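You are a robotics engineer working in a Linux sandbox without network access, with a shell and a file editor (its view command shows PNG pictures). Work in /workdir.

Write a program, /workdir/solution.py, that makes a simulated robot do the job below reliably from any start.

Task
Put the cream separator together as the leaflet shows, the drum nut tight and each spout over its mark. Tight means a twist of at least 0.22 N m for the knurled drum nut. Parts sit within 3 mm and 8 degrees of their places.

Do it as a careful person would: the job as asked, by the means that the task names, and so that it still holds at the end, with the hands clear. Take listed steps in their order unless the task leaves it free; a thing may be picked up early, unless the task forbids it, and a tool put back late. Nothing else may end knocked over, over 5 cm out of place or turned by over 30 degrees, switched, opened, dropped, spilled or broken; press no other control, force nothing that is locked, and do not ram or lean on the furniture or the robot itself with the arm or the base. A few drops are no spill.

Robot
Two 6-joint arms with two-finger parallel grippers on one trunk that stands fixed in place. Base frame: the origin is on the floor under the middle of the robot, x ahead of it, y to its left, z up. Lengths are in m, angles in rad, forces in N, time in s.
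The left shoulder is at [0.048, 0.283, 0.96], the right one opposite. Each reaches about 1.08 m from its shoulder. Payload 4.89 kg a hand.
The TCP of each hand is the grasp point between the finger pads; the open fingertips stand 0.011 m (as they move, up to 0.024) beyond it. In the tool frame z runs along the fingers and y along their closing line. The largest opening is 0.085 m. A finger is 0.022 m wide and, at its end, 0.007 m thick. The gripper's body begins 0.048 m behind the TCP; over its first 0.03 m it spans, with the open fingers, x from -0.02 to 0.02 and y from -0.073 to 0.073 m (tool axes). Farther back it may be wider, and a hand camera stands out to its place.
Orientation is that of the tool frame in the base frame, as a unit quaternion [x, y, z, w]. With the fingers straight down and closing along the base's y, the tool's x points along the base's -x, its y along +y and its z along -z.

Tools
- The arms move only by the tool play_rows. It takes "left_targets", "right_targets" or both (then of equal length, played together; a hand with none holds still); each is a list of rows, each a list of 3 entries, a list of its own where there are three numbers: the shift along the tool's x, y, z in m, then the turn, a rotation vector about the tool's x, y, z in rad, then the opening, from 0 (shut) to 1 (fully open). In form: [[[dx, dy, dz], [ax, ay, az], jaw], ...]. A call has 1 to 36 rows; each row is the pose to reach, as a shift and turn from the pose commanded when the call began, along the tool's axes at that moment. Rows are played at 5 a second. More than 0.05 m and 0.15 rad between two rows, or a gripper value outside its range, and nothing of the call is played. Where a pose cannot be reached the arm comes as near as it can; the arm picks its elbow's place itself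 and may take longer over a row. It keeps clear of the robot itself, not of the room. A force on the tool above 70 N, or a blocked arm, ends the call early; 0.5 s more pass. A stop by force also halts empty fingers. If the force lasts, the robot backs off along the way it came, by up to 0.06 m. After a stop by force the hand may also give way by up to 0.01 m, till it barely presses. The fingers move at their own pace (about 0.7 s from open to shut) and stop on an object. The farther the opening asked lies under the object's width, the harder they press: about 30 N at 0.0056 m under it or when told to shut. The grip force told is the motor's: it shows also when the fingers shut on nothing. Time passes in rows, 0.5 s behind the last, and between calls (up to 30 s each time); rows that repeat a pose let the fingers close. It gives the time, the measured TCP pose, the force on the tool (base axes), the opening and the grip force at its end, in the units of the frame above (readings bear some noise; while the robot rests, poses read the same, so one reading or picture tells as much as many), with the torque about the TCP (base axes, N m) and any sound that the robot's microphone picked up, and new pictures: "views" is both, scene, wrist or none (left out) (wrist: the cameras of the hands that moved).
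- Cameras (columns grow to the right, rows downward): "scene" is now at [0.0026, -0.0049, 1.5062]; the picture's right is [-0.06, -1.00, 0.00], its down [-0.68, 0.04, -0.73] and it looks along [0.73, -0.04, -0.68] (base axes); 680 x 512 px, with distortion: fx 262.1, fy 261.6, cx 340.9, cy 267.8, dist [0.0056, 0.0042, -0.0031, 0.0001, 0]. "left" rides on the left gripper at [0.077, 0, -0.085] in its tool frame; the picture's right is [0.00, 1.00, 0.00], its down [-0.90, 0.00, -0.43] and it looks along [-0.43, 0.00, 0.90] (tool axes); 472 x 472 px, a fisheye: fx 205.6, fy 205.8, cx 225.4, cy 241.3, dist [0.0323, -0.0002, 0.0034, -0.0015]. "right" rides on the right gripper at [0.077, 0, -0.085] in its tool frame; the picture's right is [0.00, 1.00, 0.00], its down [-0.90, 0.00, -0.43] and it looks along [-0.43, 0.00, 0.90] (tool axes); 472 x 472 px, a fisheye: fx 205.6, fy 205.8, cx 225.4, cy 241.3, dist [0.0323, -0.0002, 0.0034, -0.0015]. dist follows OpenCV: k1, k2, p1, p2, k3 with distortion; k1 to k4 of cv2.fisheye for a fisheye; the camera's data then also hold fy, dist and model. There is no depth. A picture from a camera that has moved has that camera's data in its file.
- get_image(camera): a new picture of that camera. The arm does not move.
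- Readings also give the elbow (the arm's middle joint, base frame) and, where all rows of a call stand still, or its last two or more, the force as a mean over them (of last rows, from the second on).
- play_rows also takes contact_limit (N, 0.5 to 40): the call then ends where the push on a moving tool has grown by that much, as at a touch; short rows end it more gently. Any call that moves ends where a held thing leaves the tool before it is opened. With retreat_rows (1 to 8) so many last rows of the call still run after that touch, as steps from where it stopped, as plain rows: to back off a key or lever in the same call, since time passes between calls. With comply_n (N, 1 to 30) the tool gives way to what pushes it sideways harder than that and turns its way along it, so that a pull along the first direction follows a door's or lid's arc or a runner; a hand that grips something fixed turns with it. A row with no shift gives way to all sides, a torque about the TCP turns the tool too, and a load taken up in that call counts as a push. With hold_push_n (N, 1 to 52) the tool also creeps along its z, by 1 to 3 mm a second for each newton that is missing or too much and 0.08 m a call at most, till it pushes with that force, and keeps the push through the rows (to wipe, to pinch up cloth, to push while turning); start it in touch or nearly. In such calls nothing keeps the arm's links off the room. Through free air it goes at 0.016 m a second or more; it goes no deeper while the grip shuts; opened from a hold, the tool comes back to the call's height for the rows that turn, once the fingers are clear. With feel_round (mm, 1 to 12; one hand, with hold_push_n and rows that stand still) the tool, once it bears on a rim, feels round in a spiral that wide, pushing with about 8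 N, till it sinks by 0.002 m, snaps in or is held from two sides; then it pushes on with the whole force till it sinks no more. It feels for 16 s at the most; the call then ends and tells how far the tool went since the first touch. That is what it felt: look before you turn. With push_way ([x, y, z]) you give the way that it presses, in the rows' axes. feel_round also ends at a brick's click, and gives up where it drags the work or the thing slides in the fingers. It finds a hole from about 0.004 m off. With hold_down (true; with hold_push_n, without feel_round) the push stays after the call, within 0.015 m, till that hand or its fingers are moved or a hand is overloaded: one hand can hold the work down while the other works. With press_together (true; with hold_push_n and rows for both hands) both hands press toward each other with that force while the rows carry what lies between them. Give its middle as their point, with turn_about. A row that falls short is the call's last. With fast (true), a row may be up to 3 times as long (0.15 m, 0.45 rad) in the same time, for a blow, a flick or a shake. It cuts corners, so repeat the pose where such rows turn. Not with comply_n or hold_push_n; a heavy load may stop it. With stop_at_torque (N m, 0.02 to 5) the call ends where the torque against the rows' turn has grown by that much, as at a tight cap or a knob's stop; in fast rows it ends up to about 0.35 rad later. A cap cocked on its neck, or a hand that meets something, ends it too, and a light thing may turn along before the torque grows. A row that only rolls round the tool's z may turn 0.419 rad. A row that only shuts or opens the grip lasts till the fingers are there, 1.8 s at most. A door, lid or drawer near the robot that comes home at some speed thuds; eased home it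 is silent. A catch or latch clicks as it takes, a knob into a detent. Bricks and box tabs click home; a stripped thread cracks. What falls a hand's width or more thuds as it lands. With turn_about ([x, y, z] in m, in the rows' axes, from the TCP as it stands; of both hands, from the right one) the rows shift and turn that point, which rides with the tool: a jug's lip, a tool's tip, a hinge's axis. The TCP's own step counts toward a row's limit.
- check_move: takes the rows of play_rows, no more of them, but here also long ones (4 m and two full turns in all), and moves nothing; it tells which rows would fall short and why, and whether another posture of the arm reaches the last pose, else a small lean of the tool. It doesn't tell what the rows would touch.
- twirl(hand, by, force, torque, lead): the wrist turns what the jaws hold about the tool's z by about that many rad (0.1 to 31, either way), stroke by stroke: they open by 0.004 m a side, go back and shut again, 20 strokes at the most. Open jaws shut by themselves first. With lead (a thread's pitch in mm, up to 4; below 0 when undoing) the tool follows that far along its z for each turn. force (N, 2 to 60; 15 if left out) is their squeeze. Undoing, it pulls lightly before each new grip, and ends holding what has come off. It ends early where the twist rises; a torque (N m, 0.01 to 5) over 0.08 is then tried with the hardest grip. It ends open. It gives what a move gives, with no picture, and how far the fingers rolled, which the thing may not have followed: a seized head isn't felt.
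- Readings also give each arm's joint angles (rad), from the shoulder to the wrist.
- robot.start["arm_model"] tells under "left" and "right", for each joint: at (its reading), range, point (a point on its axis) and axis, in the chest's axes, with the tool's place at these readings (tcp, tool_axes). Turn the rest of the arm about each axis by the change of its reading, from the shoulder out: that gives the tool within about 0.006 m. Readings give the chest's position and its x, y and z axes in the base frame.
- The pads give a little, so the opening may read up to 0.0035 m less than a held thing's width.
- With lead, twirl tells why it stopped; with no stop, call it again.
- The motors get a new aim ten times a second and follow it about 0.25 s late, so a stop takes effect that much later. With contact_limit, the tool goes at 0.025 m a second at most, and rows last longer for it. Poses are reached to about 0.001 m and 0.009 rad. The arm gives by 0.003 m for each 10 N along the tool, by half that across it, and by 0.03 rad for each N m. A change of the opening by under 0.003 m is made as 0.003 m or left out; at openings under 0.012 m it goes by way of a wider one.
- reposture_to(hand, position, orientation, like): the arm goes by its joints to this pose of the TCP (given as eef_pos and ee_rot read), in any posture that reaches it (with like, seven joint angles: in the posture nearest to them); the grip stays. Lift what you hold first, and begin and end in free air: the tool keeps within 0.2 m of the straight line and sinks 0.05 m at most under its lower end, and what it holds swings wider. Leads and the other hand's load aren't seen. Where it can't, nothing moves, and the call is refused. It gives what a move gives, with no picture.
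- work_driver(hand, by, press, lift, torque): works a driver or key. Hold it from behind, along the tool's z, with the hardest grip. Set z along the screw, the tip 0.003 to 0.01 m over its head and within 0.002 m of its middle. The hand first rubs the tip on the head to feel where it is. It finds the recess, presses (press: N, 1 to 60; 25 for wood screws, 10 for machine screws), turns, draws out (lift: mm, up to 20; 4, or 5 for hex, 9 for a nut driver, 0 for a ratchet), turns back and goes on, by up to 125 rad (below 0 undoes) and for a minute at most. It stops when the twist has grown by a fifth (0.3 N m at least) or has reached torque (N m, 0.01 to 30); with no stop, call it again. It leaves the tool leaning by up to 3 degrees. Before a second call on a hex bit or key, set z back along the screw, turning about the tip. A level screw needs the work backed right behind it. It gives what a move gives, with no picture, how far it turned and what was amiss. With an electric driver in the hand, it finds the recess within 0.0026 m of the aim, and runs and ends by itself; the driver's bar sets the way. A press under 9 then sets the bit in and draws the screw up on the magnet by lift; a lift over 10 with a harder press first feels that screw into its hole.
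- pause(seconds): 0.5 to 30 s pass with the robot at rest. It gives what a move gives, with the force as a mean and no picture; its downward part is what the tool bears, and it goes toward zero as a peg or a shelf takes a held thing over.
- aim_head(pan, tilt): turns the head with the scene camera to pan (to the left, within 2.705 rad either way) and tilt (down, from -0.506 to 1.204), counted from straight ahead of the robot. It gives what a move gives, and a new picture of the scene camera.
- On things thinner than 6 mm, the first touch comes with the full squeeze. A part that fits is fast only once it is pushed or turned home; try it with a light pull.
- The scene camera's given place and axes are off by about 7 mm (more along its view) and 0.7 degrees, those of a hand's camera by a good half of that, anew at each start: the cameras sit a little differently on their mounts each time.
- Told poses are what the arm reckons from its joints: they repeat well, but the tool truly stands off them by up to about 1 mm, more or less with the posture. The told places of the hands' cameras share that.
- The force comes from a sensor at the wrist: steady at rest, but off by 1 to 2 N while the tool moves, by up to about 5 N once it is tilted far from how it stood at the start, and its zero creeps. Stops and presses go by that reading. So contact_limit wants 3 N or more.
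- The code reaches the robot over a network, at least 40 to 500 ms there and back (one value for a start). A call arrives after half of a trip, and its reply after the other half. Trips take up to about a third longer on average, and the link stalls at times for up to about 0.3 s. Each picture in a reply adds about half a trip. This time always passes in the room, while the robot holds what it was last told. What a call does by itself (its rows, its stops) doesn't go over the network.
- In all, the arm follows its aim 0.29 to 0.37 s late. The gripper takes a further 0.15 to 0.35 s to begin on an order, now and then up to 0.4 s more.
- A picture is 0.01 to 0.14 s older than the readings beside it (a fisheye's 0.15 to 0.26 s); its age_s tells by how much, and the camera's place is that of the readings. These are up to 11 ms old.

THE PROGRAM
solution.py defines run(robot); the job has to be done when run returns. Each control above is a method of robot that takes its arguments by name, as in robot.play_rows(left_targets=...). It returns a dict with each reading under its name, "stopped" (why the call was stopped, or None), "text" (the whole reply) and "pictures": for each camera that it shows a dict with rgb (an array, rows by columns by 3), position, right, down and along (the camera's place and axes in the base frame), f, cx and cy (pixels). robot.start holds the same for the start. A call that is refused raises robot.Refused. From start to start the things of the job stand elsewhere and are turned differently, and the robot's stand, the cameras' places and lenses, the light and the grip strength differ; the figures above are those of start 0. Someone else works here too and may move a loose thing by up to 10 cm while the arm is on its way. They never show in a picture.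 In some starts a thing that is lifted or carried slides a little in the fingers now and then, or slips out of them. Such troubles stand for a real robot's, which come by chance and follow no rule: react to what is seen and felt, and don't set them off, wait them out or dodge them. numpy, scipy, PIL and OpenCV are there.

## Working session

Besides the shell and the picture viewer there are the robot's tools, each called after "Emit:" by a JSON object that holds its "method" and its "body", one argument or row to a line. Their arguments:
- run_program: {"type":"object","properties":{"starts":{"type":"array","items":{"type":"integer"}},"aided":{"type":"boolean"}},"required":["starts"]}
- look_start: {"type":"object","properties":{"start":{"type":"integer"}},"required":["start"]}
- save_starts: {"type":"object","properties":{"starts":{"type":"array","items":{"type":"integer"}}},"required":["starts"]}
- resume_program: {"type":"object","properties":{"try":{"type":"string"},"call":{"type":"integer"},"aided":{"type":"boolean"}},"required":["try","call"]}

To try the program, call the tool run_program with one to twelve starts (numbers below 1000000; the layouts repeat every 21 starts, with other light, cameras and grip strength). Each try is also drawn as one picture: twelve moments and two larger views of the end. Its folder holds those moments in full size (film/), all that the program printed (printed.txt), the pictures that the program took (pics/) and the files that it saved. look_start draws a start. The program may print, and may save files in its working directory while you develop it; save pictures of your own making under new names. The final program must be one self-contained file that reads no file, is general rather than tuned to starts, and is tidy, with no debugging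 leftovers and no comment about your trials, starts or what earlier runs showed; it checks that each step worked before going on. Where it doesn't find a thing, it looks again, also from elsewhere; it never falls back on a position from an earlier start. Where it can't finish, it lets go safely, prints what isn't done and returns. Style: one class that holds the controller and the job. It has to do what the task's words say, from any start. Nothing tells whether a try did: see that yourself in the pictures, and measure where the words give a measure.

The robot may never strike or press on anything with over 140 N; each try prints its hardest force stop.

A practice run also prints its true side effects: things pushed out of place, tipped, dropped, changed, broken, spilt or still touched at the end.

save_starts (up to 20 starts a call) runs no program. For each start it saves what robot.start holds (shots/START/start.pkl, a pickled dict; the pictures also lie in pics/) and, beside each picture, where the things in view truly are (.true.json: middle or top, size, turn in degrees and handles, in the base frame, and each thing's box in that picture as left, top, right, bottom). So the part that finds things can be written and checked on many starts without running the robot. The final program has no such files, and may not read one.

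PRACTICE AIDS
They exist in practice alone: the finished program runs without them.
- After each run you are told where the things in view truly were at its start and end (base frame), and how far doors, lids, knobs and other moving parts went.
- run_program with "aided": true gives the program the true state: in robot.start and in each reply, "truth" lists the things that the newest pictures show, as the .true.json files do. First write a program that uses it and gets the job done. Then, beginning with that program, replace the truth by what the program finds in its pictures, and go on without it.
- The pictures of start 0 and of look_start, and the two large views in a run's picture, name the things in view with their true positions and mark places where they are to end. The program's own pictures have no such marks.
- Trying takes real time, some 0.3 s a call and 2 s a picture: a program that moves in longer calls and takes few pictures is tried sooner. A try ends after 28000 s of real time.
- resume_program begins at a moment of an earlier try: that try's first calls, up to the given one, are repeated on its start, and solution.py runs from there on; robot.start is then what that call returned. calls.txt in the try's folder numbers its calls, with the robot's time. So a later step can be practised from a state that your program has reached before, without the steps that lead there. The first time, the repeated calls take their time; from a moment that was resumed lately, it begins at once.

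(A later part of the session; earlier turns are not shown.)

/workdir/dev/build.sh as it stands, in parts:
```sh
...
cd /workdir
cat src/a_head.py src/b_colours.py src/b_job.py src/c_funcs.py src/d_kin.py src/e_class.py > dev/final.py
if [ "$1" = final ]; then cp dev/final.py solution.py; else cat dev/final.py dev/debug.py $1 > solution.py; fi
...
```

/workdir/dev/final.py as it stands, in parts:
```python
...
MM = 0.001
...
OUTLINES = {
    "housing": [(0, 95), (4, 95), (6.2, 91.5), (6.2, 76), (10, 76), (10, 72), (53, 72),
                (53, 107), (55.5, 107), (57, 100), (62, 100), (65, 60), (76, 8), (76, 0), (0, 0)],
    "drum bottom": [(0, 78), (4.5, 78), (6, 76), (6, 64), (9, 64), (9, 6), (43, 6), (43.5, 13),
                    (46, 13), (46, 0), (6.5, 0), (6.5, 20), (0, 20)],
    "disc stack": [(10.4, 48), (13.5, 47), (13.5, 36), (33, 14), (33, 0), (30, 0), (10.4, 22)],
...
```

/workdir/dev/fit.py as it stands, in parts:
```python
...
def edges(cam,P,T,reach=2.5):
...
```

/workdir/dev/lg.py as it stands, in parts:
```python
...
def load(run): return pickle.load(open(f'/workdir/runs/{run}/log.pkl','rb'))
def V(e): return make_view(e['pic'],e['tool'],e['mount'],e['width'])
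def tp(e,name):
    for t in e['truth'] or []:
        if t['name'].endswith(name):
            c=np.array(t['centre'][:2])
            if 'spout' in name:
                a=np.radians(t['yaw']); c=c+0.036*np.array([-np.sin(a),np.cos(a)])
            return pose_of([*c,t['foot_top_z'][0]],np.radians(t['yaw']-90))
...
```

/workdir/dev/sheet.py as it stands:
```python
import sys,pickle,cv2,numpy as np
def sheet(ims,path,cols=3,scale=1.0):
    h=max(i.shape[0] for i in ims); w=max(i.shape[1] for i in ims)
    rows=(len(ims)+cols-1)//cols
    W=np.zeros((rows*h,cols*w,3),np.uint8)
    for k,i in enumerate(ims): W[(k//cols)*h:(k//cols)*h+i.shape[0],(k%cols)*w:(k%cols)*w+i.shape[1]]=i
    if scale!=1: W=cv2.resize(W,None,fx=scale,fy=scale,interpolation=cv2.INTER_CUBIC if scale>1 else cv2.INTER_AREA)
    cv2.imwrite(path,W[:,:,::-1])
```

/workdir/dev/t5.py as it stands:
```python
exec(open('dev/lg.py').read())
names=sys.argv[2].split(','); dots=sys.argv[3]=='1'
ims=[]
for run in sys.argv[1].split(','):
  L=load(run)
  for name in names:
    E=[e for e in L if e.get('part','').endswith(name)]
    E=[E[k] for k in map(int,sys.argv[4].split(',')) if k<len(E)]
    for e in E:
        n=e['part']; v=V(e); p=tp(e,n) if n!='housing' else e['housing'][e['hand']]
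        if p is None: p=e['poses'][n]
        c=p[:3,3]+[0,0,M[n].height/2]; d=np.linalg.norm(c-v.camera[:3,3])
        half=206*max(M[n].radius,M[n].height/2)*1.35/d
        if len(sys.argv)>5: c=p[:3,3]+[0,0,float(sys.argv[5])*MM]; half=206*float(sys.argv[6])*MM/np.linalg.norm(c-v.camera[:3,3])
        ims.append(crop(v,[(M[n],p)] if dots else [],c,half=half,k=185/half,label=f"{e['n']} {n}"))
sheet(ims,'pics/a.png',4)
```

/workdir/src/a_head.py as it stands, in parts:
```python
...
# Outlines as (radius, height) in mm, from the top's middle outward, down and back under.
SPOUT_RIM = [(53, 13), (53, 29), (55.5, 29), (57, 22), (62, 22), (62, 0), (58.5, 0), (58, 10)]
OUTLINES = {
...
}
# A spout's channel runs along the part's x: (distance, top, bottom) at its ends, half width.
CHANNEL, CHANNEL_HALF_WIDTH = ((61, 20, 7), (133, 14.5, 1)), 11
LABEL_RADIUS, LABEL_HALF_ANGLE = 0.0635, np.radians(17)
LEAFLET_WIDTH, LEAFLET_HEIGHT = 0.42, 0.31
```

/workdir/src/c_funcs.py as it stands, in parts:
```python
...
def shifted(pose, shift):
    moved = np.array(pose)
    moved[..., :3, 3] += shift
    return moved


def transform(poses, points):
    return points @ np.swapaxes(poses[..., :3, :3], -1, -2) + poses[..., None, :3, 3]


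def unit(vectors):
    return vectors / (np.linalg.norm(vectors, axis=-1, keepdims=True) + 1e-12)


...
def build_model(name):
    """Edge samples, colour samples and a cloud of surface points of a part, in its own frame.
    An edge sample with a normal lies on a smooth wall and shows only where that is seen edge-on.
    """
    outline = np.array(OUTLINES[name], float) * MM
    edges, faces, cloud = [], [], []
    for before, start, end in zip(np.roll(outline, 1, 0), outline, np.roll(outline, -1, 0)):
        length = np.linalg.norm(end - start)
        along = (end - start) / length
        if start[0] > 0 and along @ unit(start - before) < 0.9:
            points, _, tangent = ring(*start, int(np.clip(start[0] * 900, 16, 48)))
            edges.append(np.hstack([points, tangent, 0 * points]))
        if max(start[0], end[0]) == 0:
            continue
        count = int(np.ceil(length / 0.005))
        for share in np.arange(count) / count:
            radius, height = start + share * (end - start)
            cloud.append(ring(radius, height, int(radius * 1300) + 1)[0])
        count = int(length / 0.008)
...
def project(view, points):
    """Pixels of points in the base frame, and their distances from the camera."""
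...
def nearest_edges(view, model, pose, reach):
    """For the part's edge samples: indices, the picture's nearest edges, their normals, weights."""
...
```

View /workdir/pics/a.png

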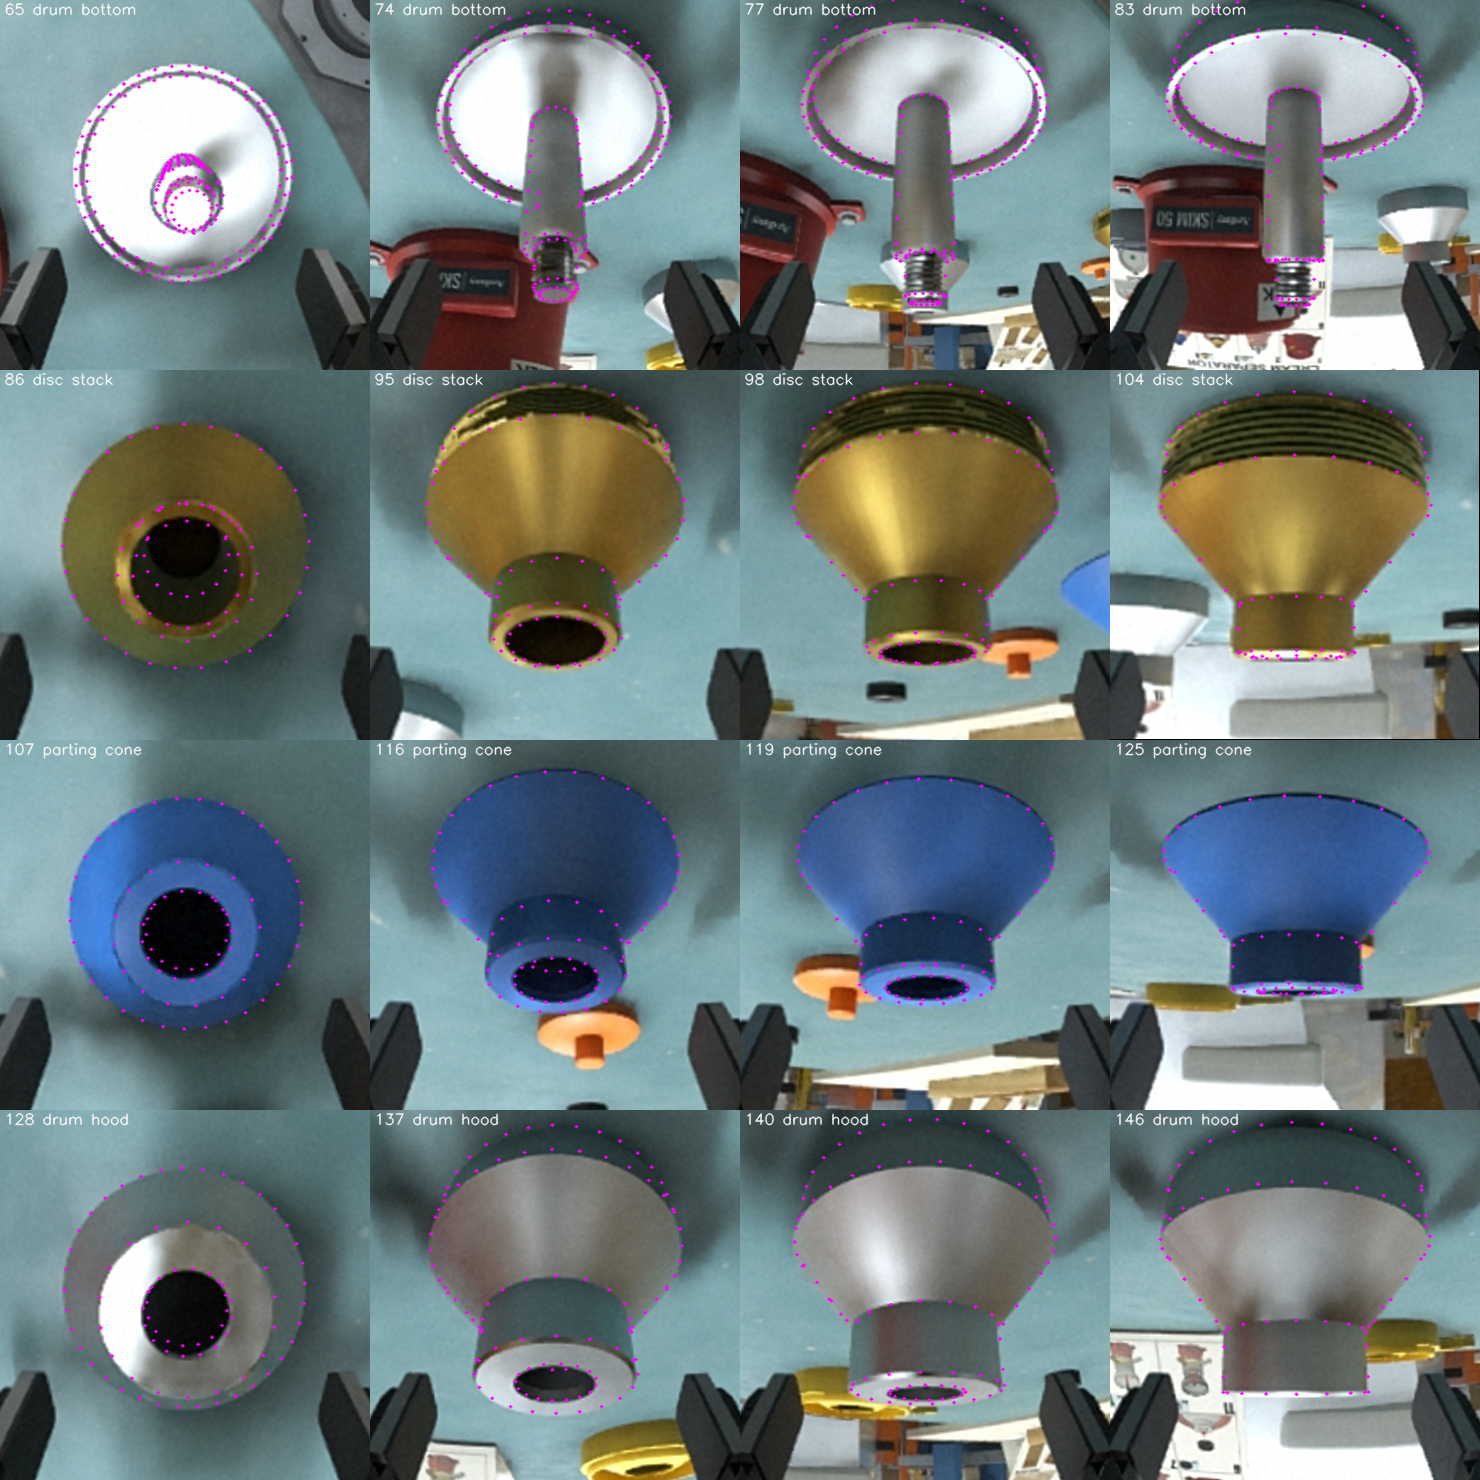

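```bash
cd /workdir && OMP_NUM_THREADS=1 python dev/t5.py 008_start2 "milk spout,cream spout,chamber,supply tank" 1 0,2,3,5 && cp pics/a.png pics/b0.png && OMP_NUM_THREADS=1 python dev/t5.py 008_start2 "nut,milk float,tank tap" 1 0,3,4,6
```

```text
(no output)
```

View /workdir/pics/b0.png

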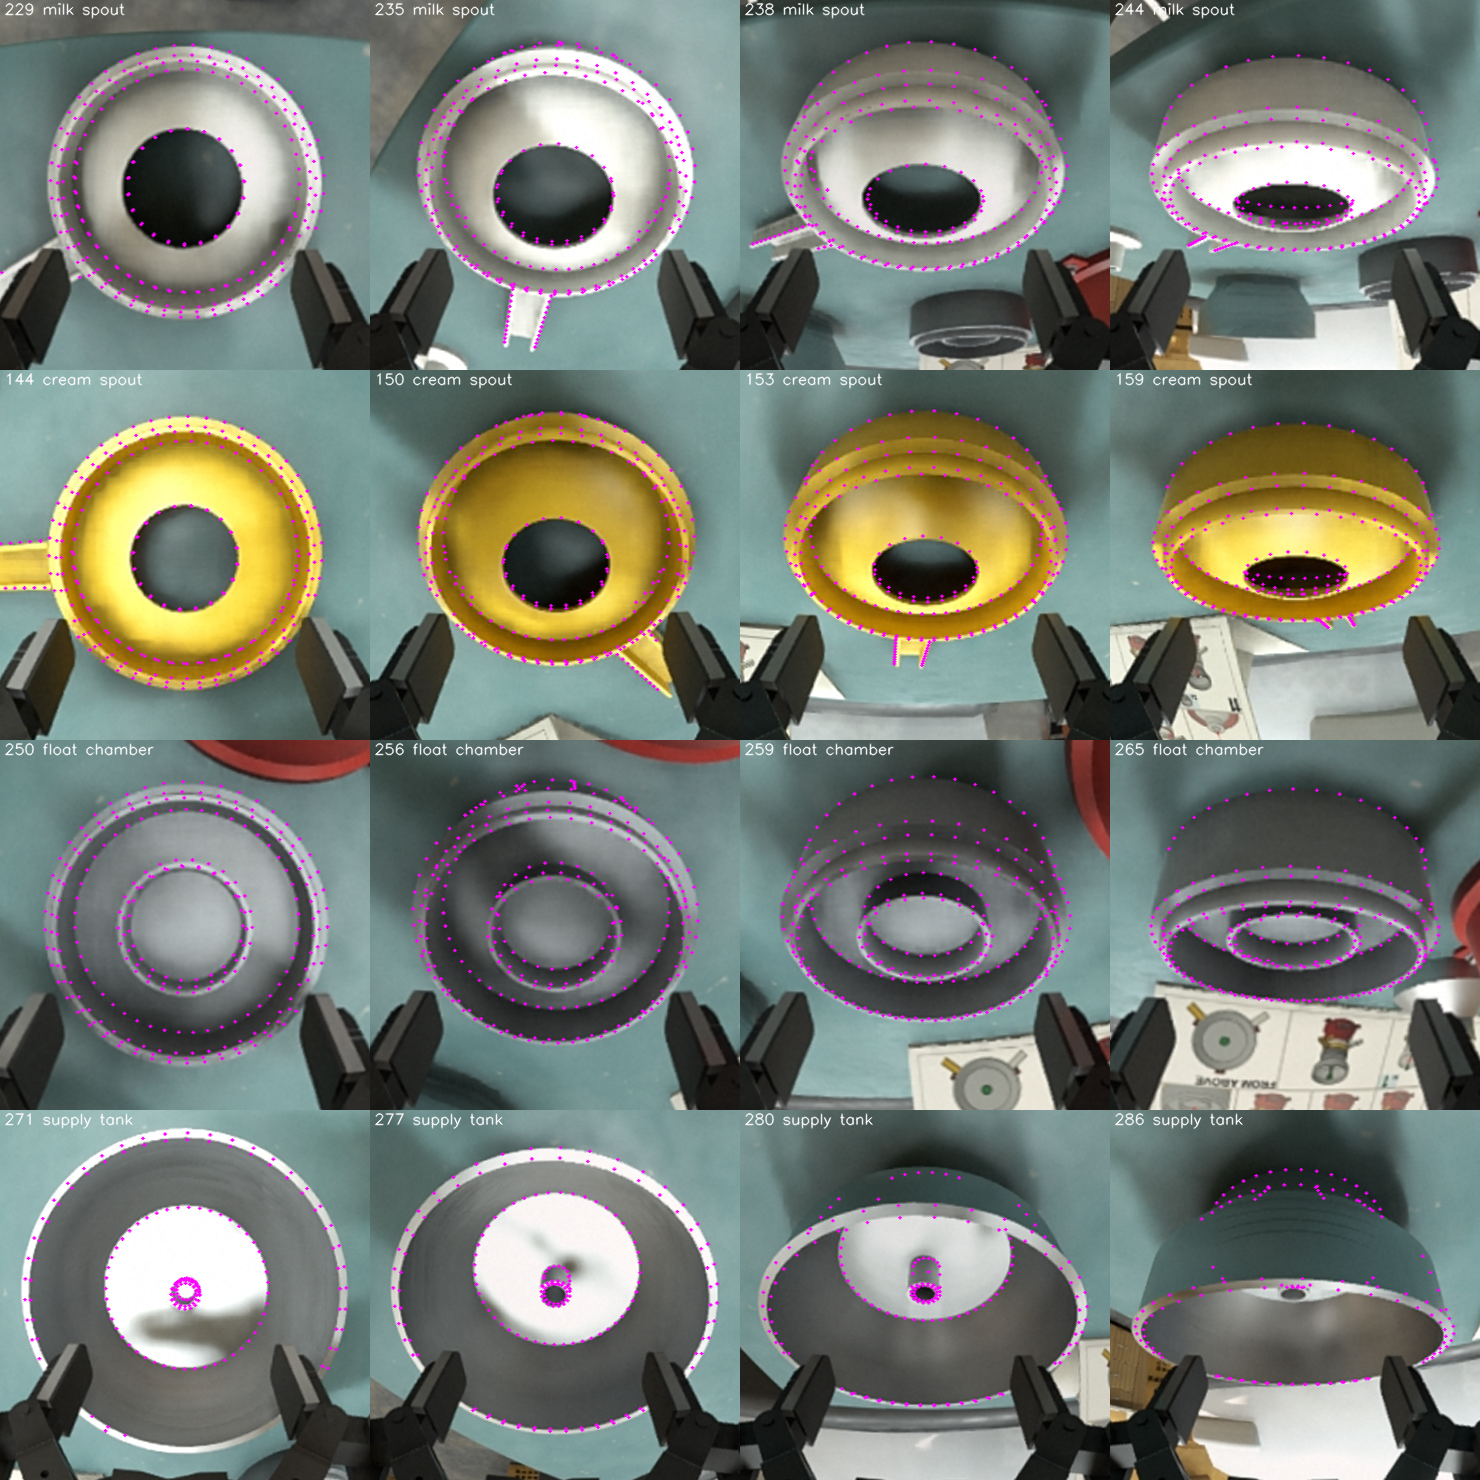

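View /workdir/pics/a.png

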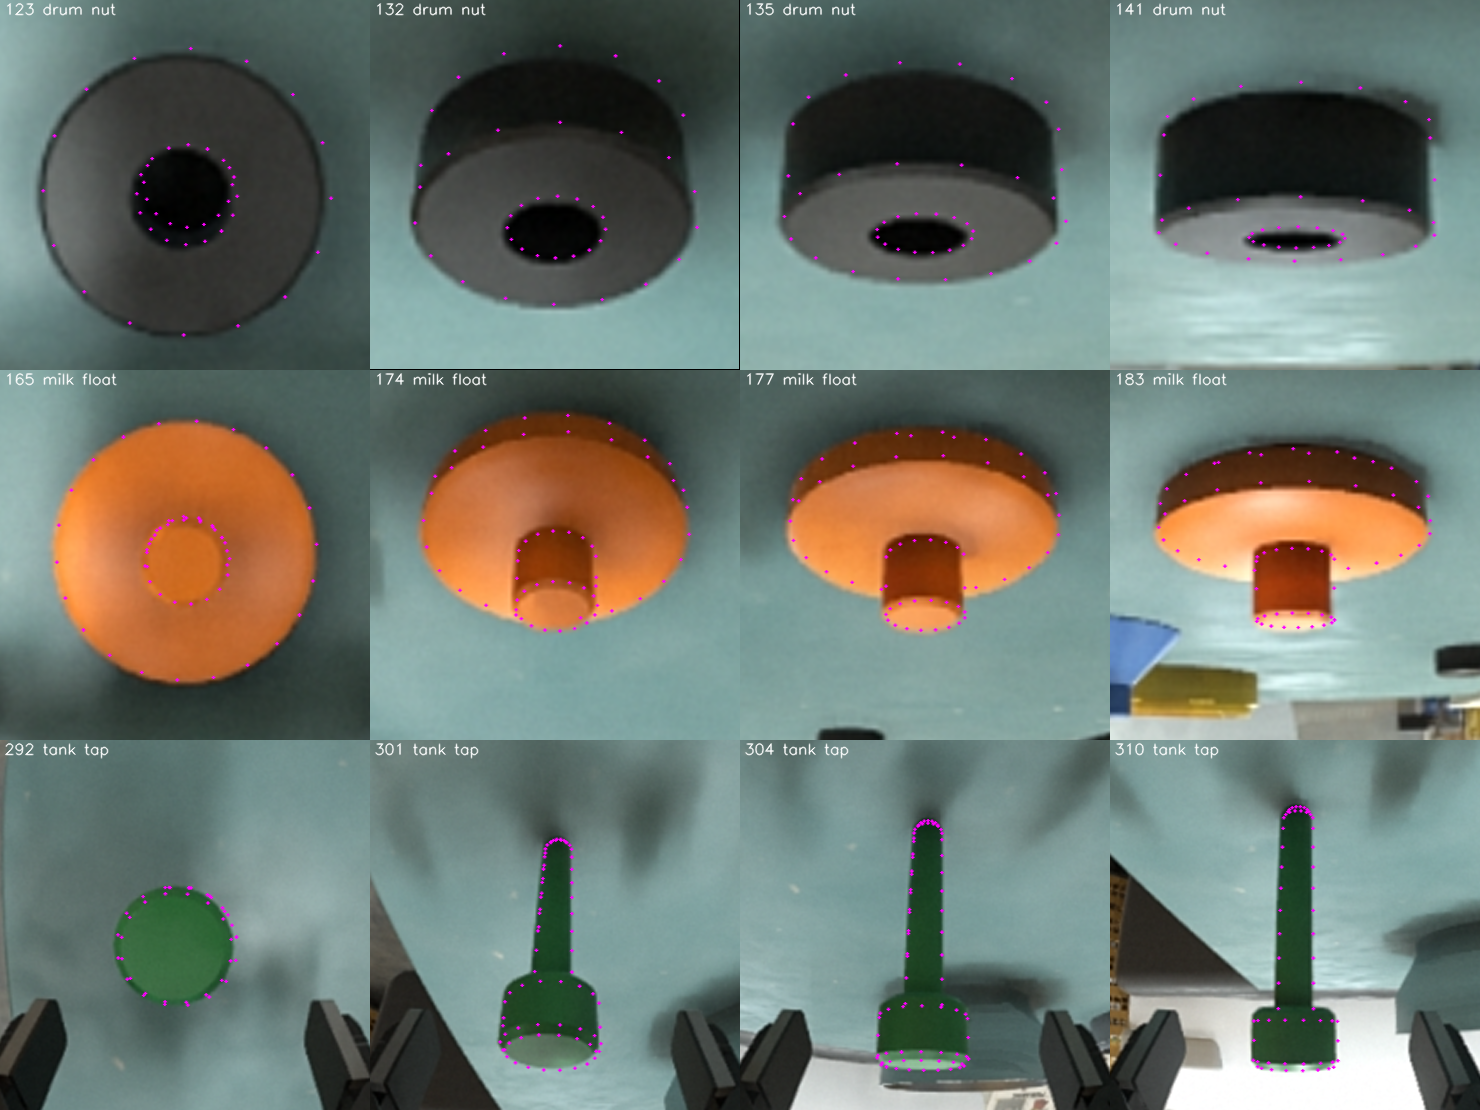

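```bash
cd /workdir && cat > dev/bundle.py <<'EOF'
exec(open('dev/lg.py').read())
LOGS={r:load(r) for r in ('008_start2','008_start17')}
def fit(name):
    items=[]
    for ri,(run,L) in enumerate(LOGS.items()):
        for e in L:
            if e.get('part')==name:
                p=tp(e,name) if name!='housing' else e['housing'][e['hand']]
                if p is None: continue
                v=V(e); del v.colour, v.edges
                items.append([v,p,ri*2+(e['hand']=='left')])
    O=np.array(OUTLINES[name],float); O0=O.copy(); nv=len(O); N=2*nv+3*len(items)+8
    x=np.zeros(N)
    prior=np.r_[np.tile([1.2,1.5],nv),np.full(3*len(items),0.4),np.full(8,0.7)]
    for k,(r,z) in enumerate(O0):
        if r==0: prior[2*k]=1e-3
        if z==0: prior[2*k+1]=1e-3
    for it,reach in enumerate((3,2.5,2,1.5,1.5)):
        OUTLINES[name]=O.tolist(); m=build_model(name)
        rz=np.column_stack([np.hypot(*m.edges[:,:2].T),m.edges[:,2]])/MM
        W=np.zeros((len(rz),nv))
        for i,q in enumerate(rz):
            a=O; b=np.roll(O,-1,0); t=np.clip(((q-a)*(b-a)).sum(1)/((b-a)**2).sum(1),0,1); d=np.linalg.norm(a+t[:,None]*(b-a)-q,axis=1); k=d.argmin()
            if d[k]<0.05: W[i,k]=1-t[k]; W[i,(k+1)%nv]+=t[k]
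        out=unit(m.edges[:,:3]*(1,1,0)); Js=[];Rs=[];Ws=[];VW=[]
        for j,(v,p,g) in enumerate(items):
            a=2*nv+3*j; b=2*nv+3*len(items)+2*g
            P=shifted(p,(x[a:a+3]+[*x[b:b+2],0])*MM)
            idx,px,nr,w=nearest_edges(v,m,P,reach); X=transform(P,m.edges[idx,:3]); q=project(v,X)[0]
            G=np.stack([((project(v,X+MM*0.1*np.eye(3)[k])[0]-q)*nr).sum(1)*10 for k in range(3)],1)
            J=np.zeros((len(idx),N)); J[:,0:2*nv:2]=W[idx]*(G*(out[idx]@P[:3,:3].T)).sum(1)[:,None]; J[:,1:2*nv:2]=W[idx]*G[:,2:3]
            J[:,a:a+3]=G; J[:,b:b+2]=G[:,:2]
            Js.append(J);Rs.append(((px-q)*nr).sum(1));Ws.append(w);VW.append(W[idx])
        J=np.vstack(Js);R=np.concatenate(Rs);w=np.concatenate(Ws);VW=np.vstack(VW); dx=np.zeros(N)
        for _ in range(8):
            r=R-J@dx; ww=w**2/(1+(r/0.4)**2)/0.5**2/3
            dx=np.linalg.solve(J.T@(J*ww[:,None])+np.diag(prior**-2),J.T@(ww*R)-x/prior**2)
        x+=dx; O=O0+x[:2*nv].reshape(-1,2)
    r=R-J@dx
    print(name,len(items),'views')
    print('   ',' | '.join(f"{O0[k,0]:g},{O0[k,1]:g}>{O[k,0]:.1f},{O[k,1]:.1f} n{(VW[:,k]>0.99).sum()} g{((VW[:,k]>0.99)*(w>0.5)*(abs(r)<0.6)).sum()/max(1,(VW[:,k]>0.99).sum()):.1f}" for k in range(nv) if (VW[:,k]>0).any()))
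for n in sys.argv[1:] or list(OUTLINES): fit(n)
EOF
sed -i 's/int(np.clip(start\[0\] \* 900, 16, 48))/int(np.clip(start[0] * 1200, 20, 48))/' src/c_funcs.py
time OMP_NUM_THREADS=1 python dev/bundle.py
```

```text
housing 28 views
    0,95>0.0,93.9 n480 g0.1 | 4,95>4.3,95.4 n480 g0.9 | 6.2,91.5>6.3,91.4 n329 g0.7 | 6.2,76>5.6,76.3 n152 g0.8 | 10,76>10.2,76.5 n278 g0.9 | 10,72>9.9,70.9 n132 g0.8 | 53,72>53.4,71.0 n573 g0.8 | 53,107>53.1,107.2 n1310 g0.9 | 55.5,107>55.1,106.2 n1005 g0.6 | 57,100>56.8,100.3 n600 g0.8 | 62,100>61.9,99.9 n837 g0.8 | 65,60>62.0,58.8 n0 g0.0 | 76,8>76.3,8.1 n0 g0.0 | 76,0>75.6,-0.0 n234 g0.9
drum bottom 14 views
    4.5,78>5.1,78.0 n244 g0.7 | 6,76>5.9,76.0 n0 g0.0 | 6,64>5.9,64.8 n155 g0.7 | 9,64>8.7,64.2 n206 g0.7 | 9,6>10.0,6.2 n148 g0.8 | 43,6>42.7,6.2 n459 g0.8 | 43.5,13>43.7,12.6 n606 g0.8 | 46,13>46.2,13.1 n601 g0.9 | 46,0>45.3,0.0 n181 g0.3 | 6.5,0>6.5,0.0 n0 g0.0
disc stack 14 views
    10.4,48>10.3,48.3 n280 g0.9 | 13.5,47>14.0,47.1 n266 g0.7 | 13.5,36>13.9,35.3 n116 g0.8 | 33,14>32.9,14.1 n395 g0.8 | 33,0>32.8,-0.0 n173 g0.8 | 30,0>30.0,-0.0 n0 g0.0 | 10.4,22>10.3,21.9 n51 g0.2
parting cone 14 views
    10.4,36>10.2,36.4 n280 g0.9 | 17,35.5>17.4,35.3 n270 g0.7 | 17,24.5>17.3,23.5 n116 g0.7 | 37.3,1>37.1,1.4 n452 g0.8 | 34,0>33.9,-0.0 n8 g0.0 | 10.4,26>11.9,26.2 n78 g0.5
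drum hood 12 views
    10.4,60>10.3,60.2 n224 g0.9 | 21,59.5>21.2,59.1 n280 g0.5 | 21,42>21.1,41.7 n110 g0.9 | 42,17>42.0,17.9 n388 g0.8 | 42,0>41.7,0.0 n173 g0.4 | 39,0>38.8,-0.0 n14 g0.9 | 39,16>38.7,15.6 n8 g0.5 | 10.4,50>11.7,49.7 n41 g0.2
drum nut 14 views
    6.2,14>6.0,13.9 n280 g0.9 | 18,13.5>18.1,12.8 n294 g0.7 | 18,0>17.5,0.0 n110 g0.7 | 6.2,0>6.5,0.0 n49 g0.5
milk spout 14 views
    25,25.5>25.3,25.8 n420 g0.9 | 53,13>53.4,12.5 n407 g0.7 | 53,29>53.3,28.7 n663 g0.8 | 55.5,29>56.0,29.2 n650 g0.6 | 57,22>57.1,22.0 n221 g0.7 | 62,22>62.2,22.0 n471 g0.9 | 62,0>62.1,-0.0 n164 g0.7 | 58.5,0>58.9,0.0 n51 g0.3 | 58,10>57.3,7.5 n39 g0.7 | 25,23>25.8,23.4 n223 g0.8
cream spout 11 views
    22.5,24.5>22.5,25.9 n286 g0.9 | 53,13>53.3,12.9 n284 g0.8 | 53,29>53.4,28.7 n526 g0.9 | 55.5,29>55.5,29.0 n0 g0.0 | 57,22>57.0,21.9 n284 g0.6 | 62,22>62.3,22.0 n373 g0.8 | 62,0>62.2,0.0 n149 g0.9 | 58.5,0>58.6,0.0 n97 g0.3 | 58,10>58.0,10.3 n36 g0.2 | 22.5,22>23.0,23.1 n158 g0.8
float chamber 14 views
    0,18>0.0,18.0 n0 g0.0 | 26.5,18>25.6,17.4 n207 g0.9 | 26.5,30>26.6,31.0 n414 g0.7 | 29,30>29.2,31.3 n455 g0.9 | 29,18>28.7,17.1 n94 g0.9 | 53,18>53.4,17.4 n353 g0.8 | 53,41>53.2,41.0 n669 g0.9 | 55.5,41>55.6,40.8 n656 g0.6 | 57,33>56.9,34.1 n232 g0.8 | 62,33>62.0,33.9 n491 g0.7 | 62,0>61.9,-0.0 n186 g0.6 | 58.5,0>58.5,-0.0 n0 g0.0
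milk float 14 views
    0,23>-0.0,22.2 n280 g0.1 | 6.8,23>6.9,22.3 n280 g0.7 | 7,12>6.7,10.7 n138 g0.9 | 24.5,7.5>24.5,8.5 n388 g0.9 | 24.5,3>24.1,1.6 n140 g0.9 | 20,0>22.0,-0.0 n36 g0.9
supply tank 14 views
    7.2,39.5>7.2,39.5 n0 g0.0 | 9,39.5>7.5,40.0 n190 g0.9 | 9,16>9.9,14.6 n104 g0.6 | 59,16>59.6,14.4 n378 g0.9 | 80.5,82>80.6,82.0 n508 g0.9 | 84.5,81.5>85.5,82.0 n516 g0.8 | 79,43>81.1,42.4 n116 g0.2 | 62,13>62.2,13.0 n68 g0.1 | 62,0>61.9,0.0 n107 g0.5 | 58.5,0>58.5,0.0 n0 g0.0 | 7.2,12>7.1,11.0 n52 g0.6
tank tap 14 views
    0,90>0.0,90.0 n0 g0.0 | 11.7,90>11.0,90.0 n260 g0.7 | 13,88>12.9,87.9 n212 g0.9 | 13,76>12.8,73.8 n121 g0.6 | 5.5,76>5.8,76.0 n0 g0.0 | 5.5,3>5.6,1.9 n143 g0.9 | 4,0>4.4,0.0 n68 g1.0 | 0,0>-0.0,0.0 n0 g0.0
tap holder 14 views
    6.4,32>6.7,32.1 n280 g0.9 | 11,32>11.1,32.1 n280 g0.8 | 11,6>10.8,9.9 n127 g0.8 | 26,5>26.2,6.0 n380 g1.0 | 26,0>26.0,-0.0 n148 g0.6 | 0,0>0.0,-0.0 n0 g0.0 | 6.4,4>6.7,4.3 n36 g0.6
real	1m1.294s
user	1m0.821s
sys	0m0.423s
```

```bash
cd /workdir && python - <<'EOF'
s=open('src/a_head.py').read()
a=s.index('SPOUT_RIM ='); b=s.index("# A spout's channel")
s=s[:a]+'''SPOUT_RIM = [(53.3, 12.7), (53.3, 28.8), (55.8, 29), (57, 22), (62.2, 22), (62.1, 0), (58.7, 0),
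             (58, 9)]
OUTLINES = {
    "housing": [(0, 95.3), (4.3, 95.3), (6.2, 91.4), (5.8, 76.3), (10.1, 76.3), (10, 71),
                (53.3, 71), (53.2, 107.1), (55.3, 106.7), (56.9, 100.2), (62, 100), (62, 59),
                (76, 8), (75.7, 0), (0, 0)],
    "drum bottom": [(0, 78), (5, 78), (5.9, 76), (5.9, 64.5), (8.7, 64.2), (10, 58), (10, 6.2),
                    (42.7, 6.2), (43.7, 12.7), (46.1, 13), (45.6, 0), (6.5, 0), (6.5, 20), (0, 20)],
    "disc stack": [(10.3, 48.2), (14, 47.1), (13.9, 35.3), (32.9, 14.1), (32.8, 0), (30, 0),
                   (10.5, 22)],
    "parting cone": [(10.3, 36.2), (17.3, 35.3), (17.3, 23.5), (37.1, 1.4), (34, 0), (11, 26)],
    "drum hood": [(10.3, 60.1), (21.1, 59.3), (21.1, 41.7), (42, 17.9), (41.8, 0), (39, 0),
                  (39, 16), (18, 41), (11, 50)],
    "drum nut": [(6, 14), (18, 13), (17.8, 0), (6.2, 0)],
    "milk spout": [(25.3, 25.8)] + SPOUT_RIM + [(25.7, 23.3)],
    "cream spout": [(22.5, 25.8)] + SPOUT_RIM + [(23, 23.1)],
    "float chamber": [(0, 17.3), (25.7, 17.3), (26.6, 31), (29.1, 31.1), (28.8, 17.2),
                      (53.3, 17.3), (53.2, 41), (55.6, 40.9), (57, 34), (62, 34), (62, 0),
                      (58.5, 0), (58, 14), (0, 14)],
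    "milk float": [(0, 22.6), (6.9, 22.4), (6.8, 10.7), (24.5, 8.5), (24.2, 1.6), (22, 0), (0, 0)],
    "supply tank": [(7.2, 40), (9.2, 39.5), (9.7, 14.4), (59.6, 14.4), (75, 43), (80.6, 82),
                    (85.2, 82), (80.5, 42.5), (62, 13), (62, 0), (58.5, 0), (58, 11), (7.2, 11)],
    "tank tap": [(0, 90), (11, 90), (12.9, 88), (12.9, 74), (5.7, 72), (5.6, 2), (4.4, 0), (0, 0)],
    "tap holder": [(6.7, 32), (11, 32), (11, 9), (26, 6), (26, 0), (0, 0), (0, 4), (6.7, 4)],
}
'''+s[b:]
s=s.replace("LABEL_RADIUS, LABEL_HALF_ANGLE = 0.0635","LABEL_RADIUS, LABEL_HALF_ANGLE = 0.063")
open('src/a_head.py','w').write(s)
EOF
sed -i 's/x+=dx; O=O0+x\[:2\*nv\].reshape(-1,2)/x+=dx; O=O0+x[:2*nv].reshape(-1,2); O[O0[:,0]==0,0]=0/' dev/bundle.py
OMP_NUM_THREADS=1 python dev/bundle.py housing "drum bottom" "supply tank" "tank tap"; OMP_NUM_THREADS=1 python dev/t5.py 008_start17 "supply tank" 0 0,1,3,4 35 22; cp pics/a.png pics/b0.png;  OMP_NUM_THREADS=1 python dev/t5.py 008_start17 "milk spout" 1 1,3,4,5,6 10 125; python -c "
import cv2,numpy as np
cv2.imwrite('pics/a.png',np.vstack([cv2.imread('pics/b0.png'),cv2.imread('pics/a.png')]))"
```

```text
housing 28 views
    0,95.3>0.0,95.3 n0 g0.0 | 4.3,95.3>4.3,95.4 n480 g1.0 | 6.2,91.4>6.2,91.2 n307 g0.8 | 5.8,76.3>5.6,76.1 n149 g0.8 | 10.1,76.3>10.2,76.4 n270 g0.9 | 10,71>9.9,70.9 n128 g0.9 | 53.3,71>53.4,70.9 n574 g0.8 | 53.2,107.1>53.1,107.2 n1310 g0.9 | 55.3,106.7>55.2,106.3 n1141 g0.7 | 56.9,100.2>56.7,100.3 n515 g0.8 | 62,100>61.9,99.9 n830 g0.8 | 62,59>61.9,58.3 n0 g0.0 | 76,8>76.3,8.2 n0 g0.0 | 75.7,0>75.6,-0.0 n246 g0.9 | 0,0>0.0,0.0 n0 g0.0
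drum bottom 14 views
    0,78>0.0,78.0 n0 g0.0 | 5,78>5.1,78.0 n244 g0.7 | 5.9,76>5.9,76.0 n0 g0.0 | 5.9,64.5>5.9,64.8 n154 g0.7 | 8.7,64.2>8.6,64.2 n205 g0.7 | 10,58>10.0,58.0 n0 g0.0 | 10,6.2>9.9,6.0 n146 g0.8 | 42.7,6.2>42.7,6.2 n451 g0.8 | 43.7,12.7>43.6,12.6 n606 g0.8 | 46.1,13>46.2,13.1 n601 g0.9 | 45.6,0>45.3,0.0 n178 g0.3 | 6.5,0>6.5,0.0 n0 g0.0
supply tank 14 views
    7.2,40>7.2,40.0 n0 g0.0 | 9.2,39.5>7.5,39.9 n190 g0.9 | 9.7,14.4>9.9,14.3 n104 g0.6 | 59.6,14.4>59.7,14.2 n378 g0.9 | 80.6,82>80.7,81.9 n509 g0.9 | 85.2,82>85.6,81.9 n516 g0.8 | 80.5,42.5>82.4,43.4 n123 g0.2 | 62,13>62.0,13.1 n58 g0.1 | 62,0>61.9,0.0 n105 g0.5 | 58.5,0>58.5,-0.0 n0 g0.0 | 7.2,11>7.2,10.4 n56 g0.6
tank tap 14 views
    0,90>0.0,90.0 n0 g0.0 | 11,90>11.0,90.0 n260 g0.7 | 12.9,88>12.9,87.8 n213 g0.9 | 12.9,74>12.7,73.7 n120 g0.6 | 5.7,72>5.8,71.1 n34 g0.3 | 5.6,2>5.6,1.8 n143 g0.9 | 4.4,0>4.5,0.0 n68 g1.0 | 0,0>0.0,-0.0 n0 g0.0
```

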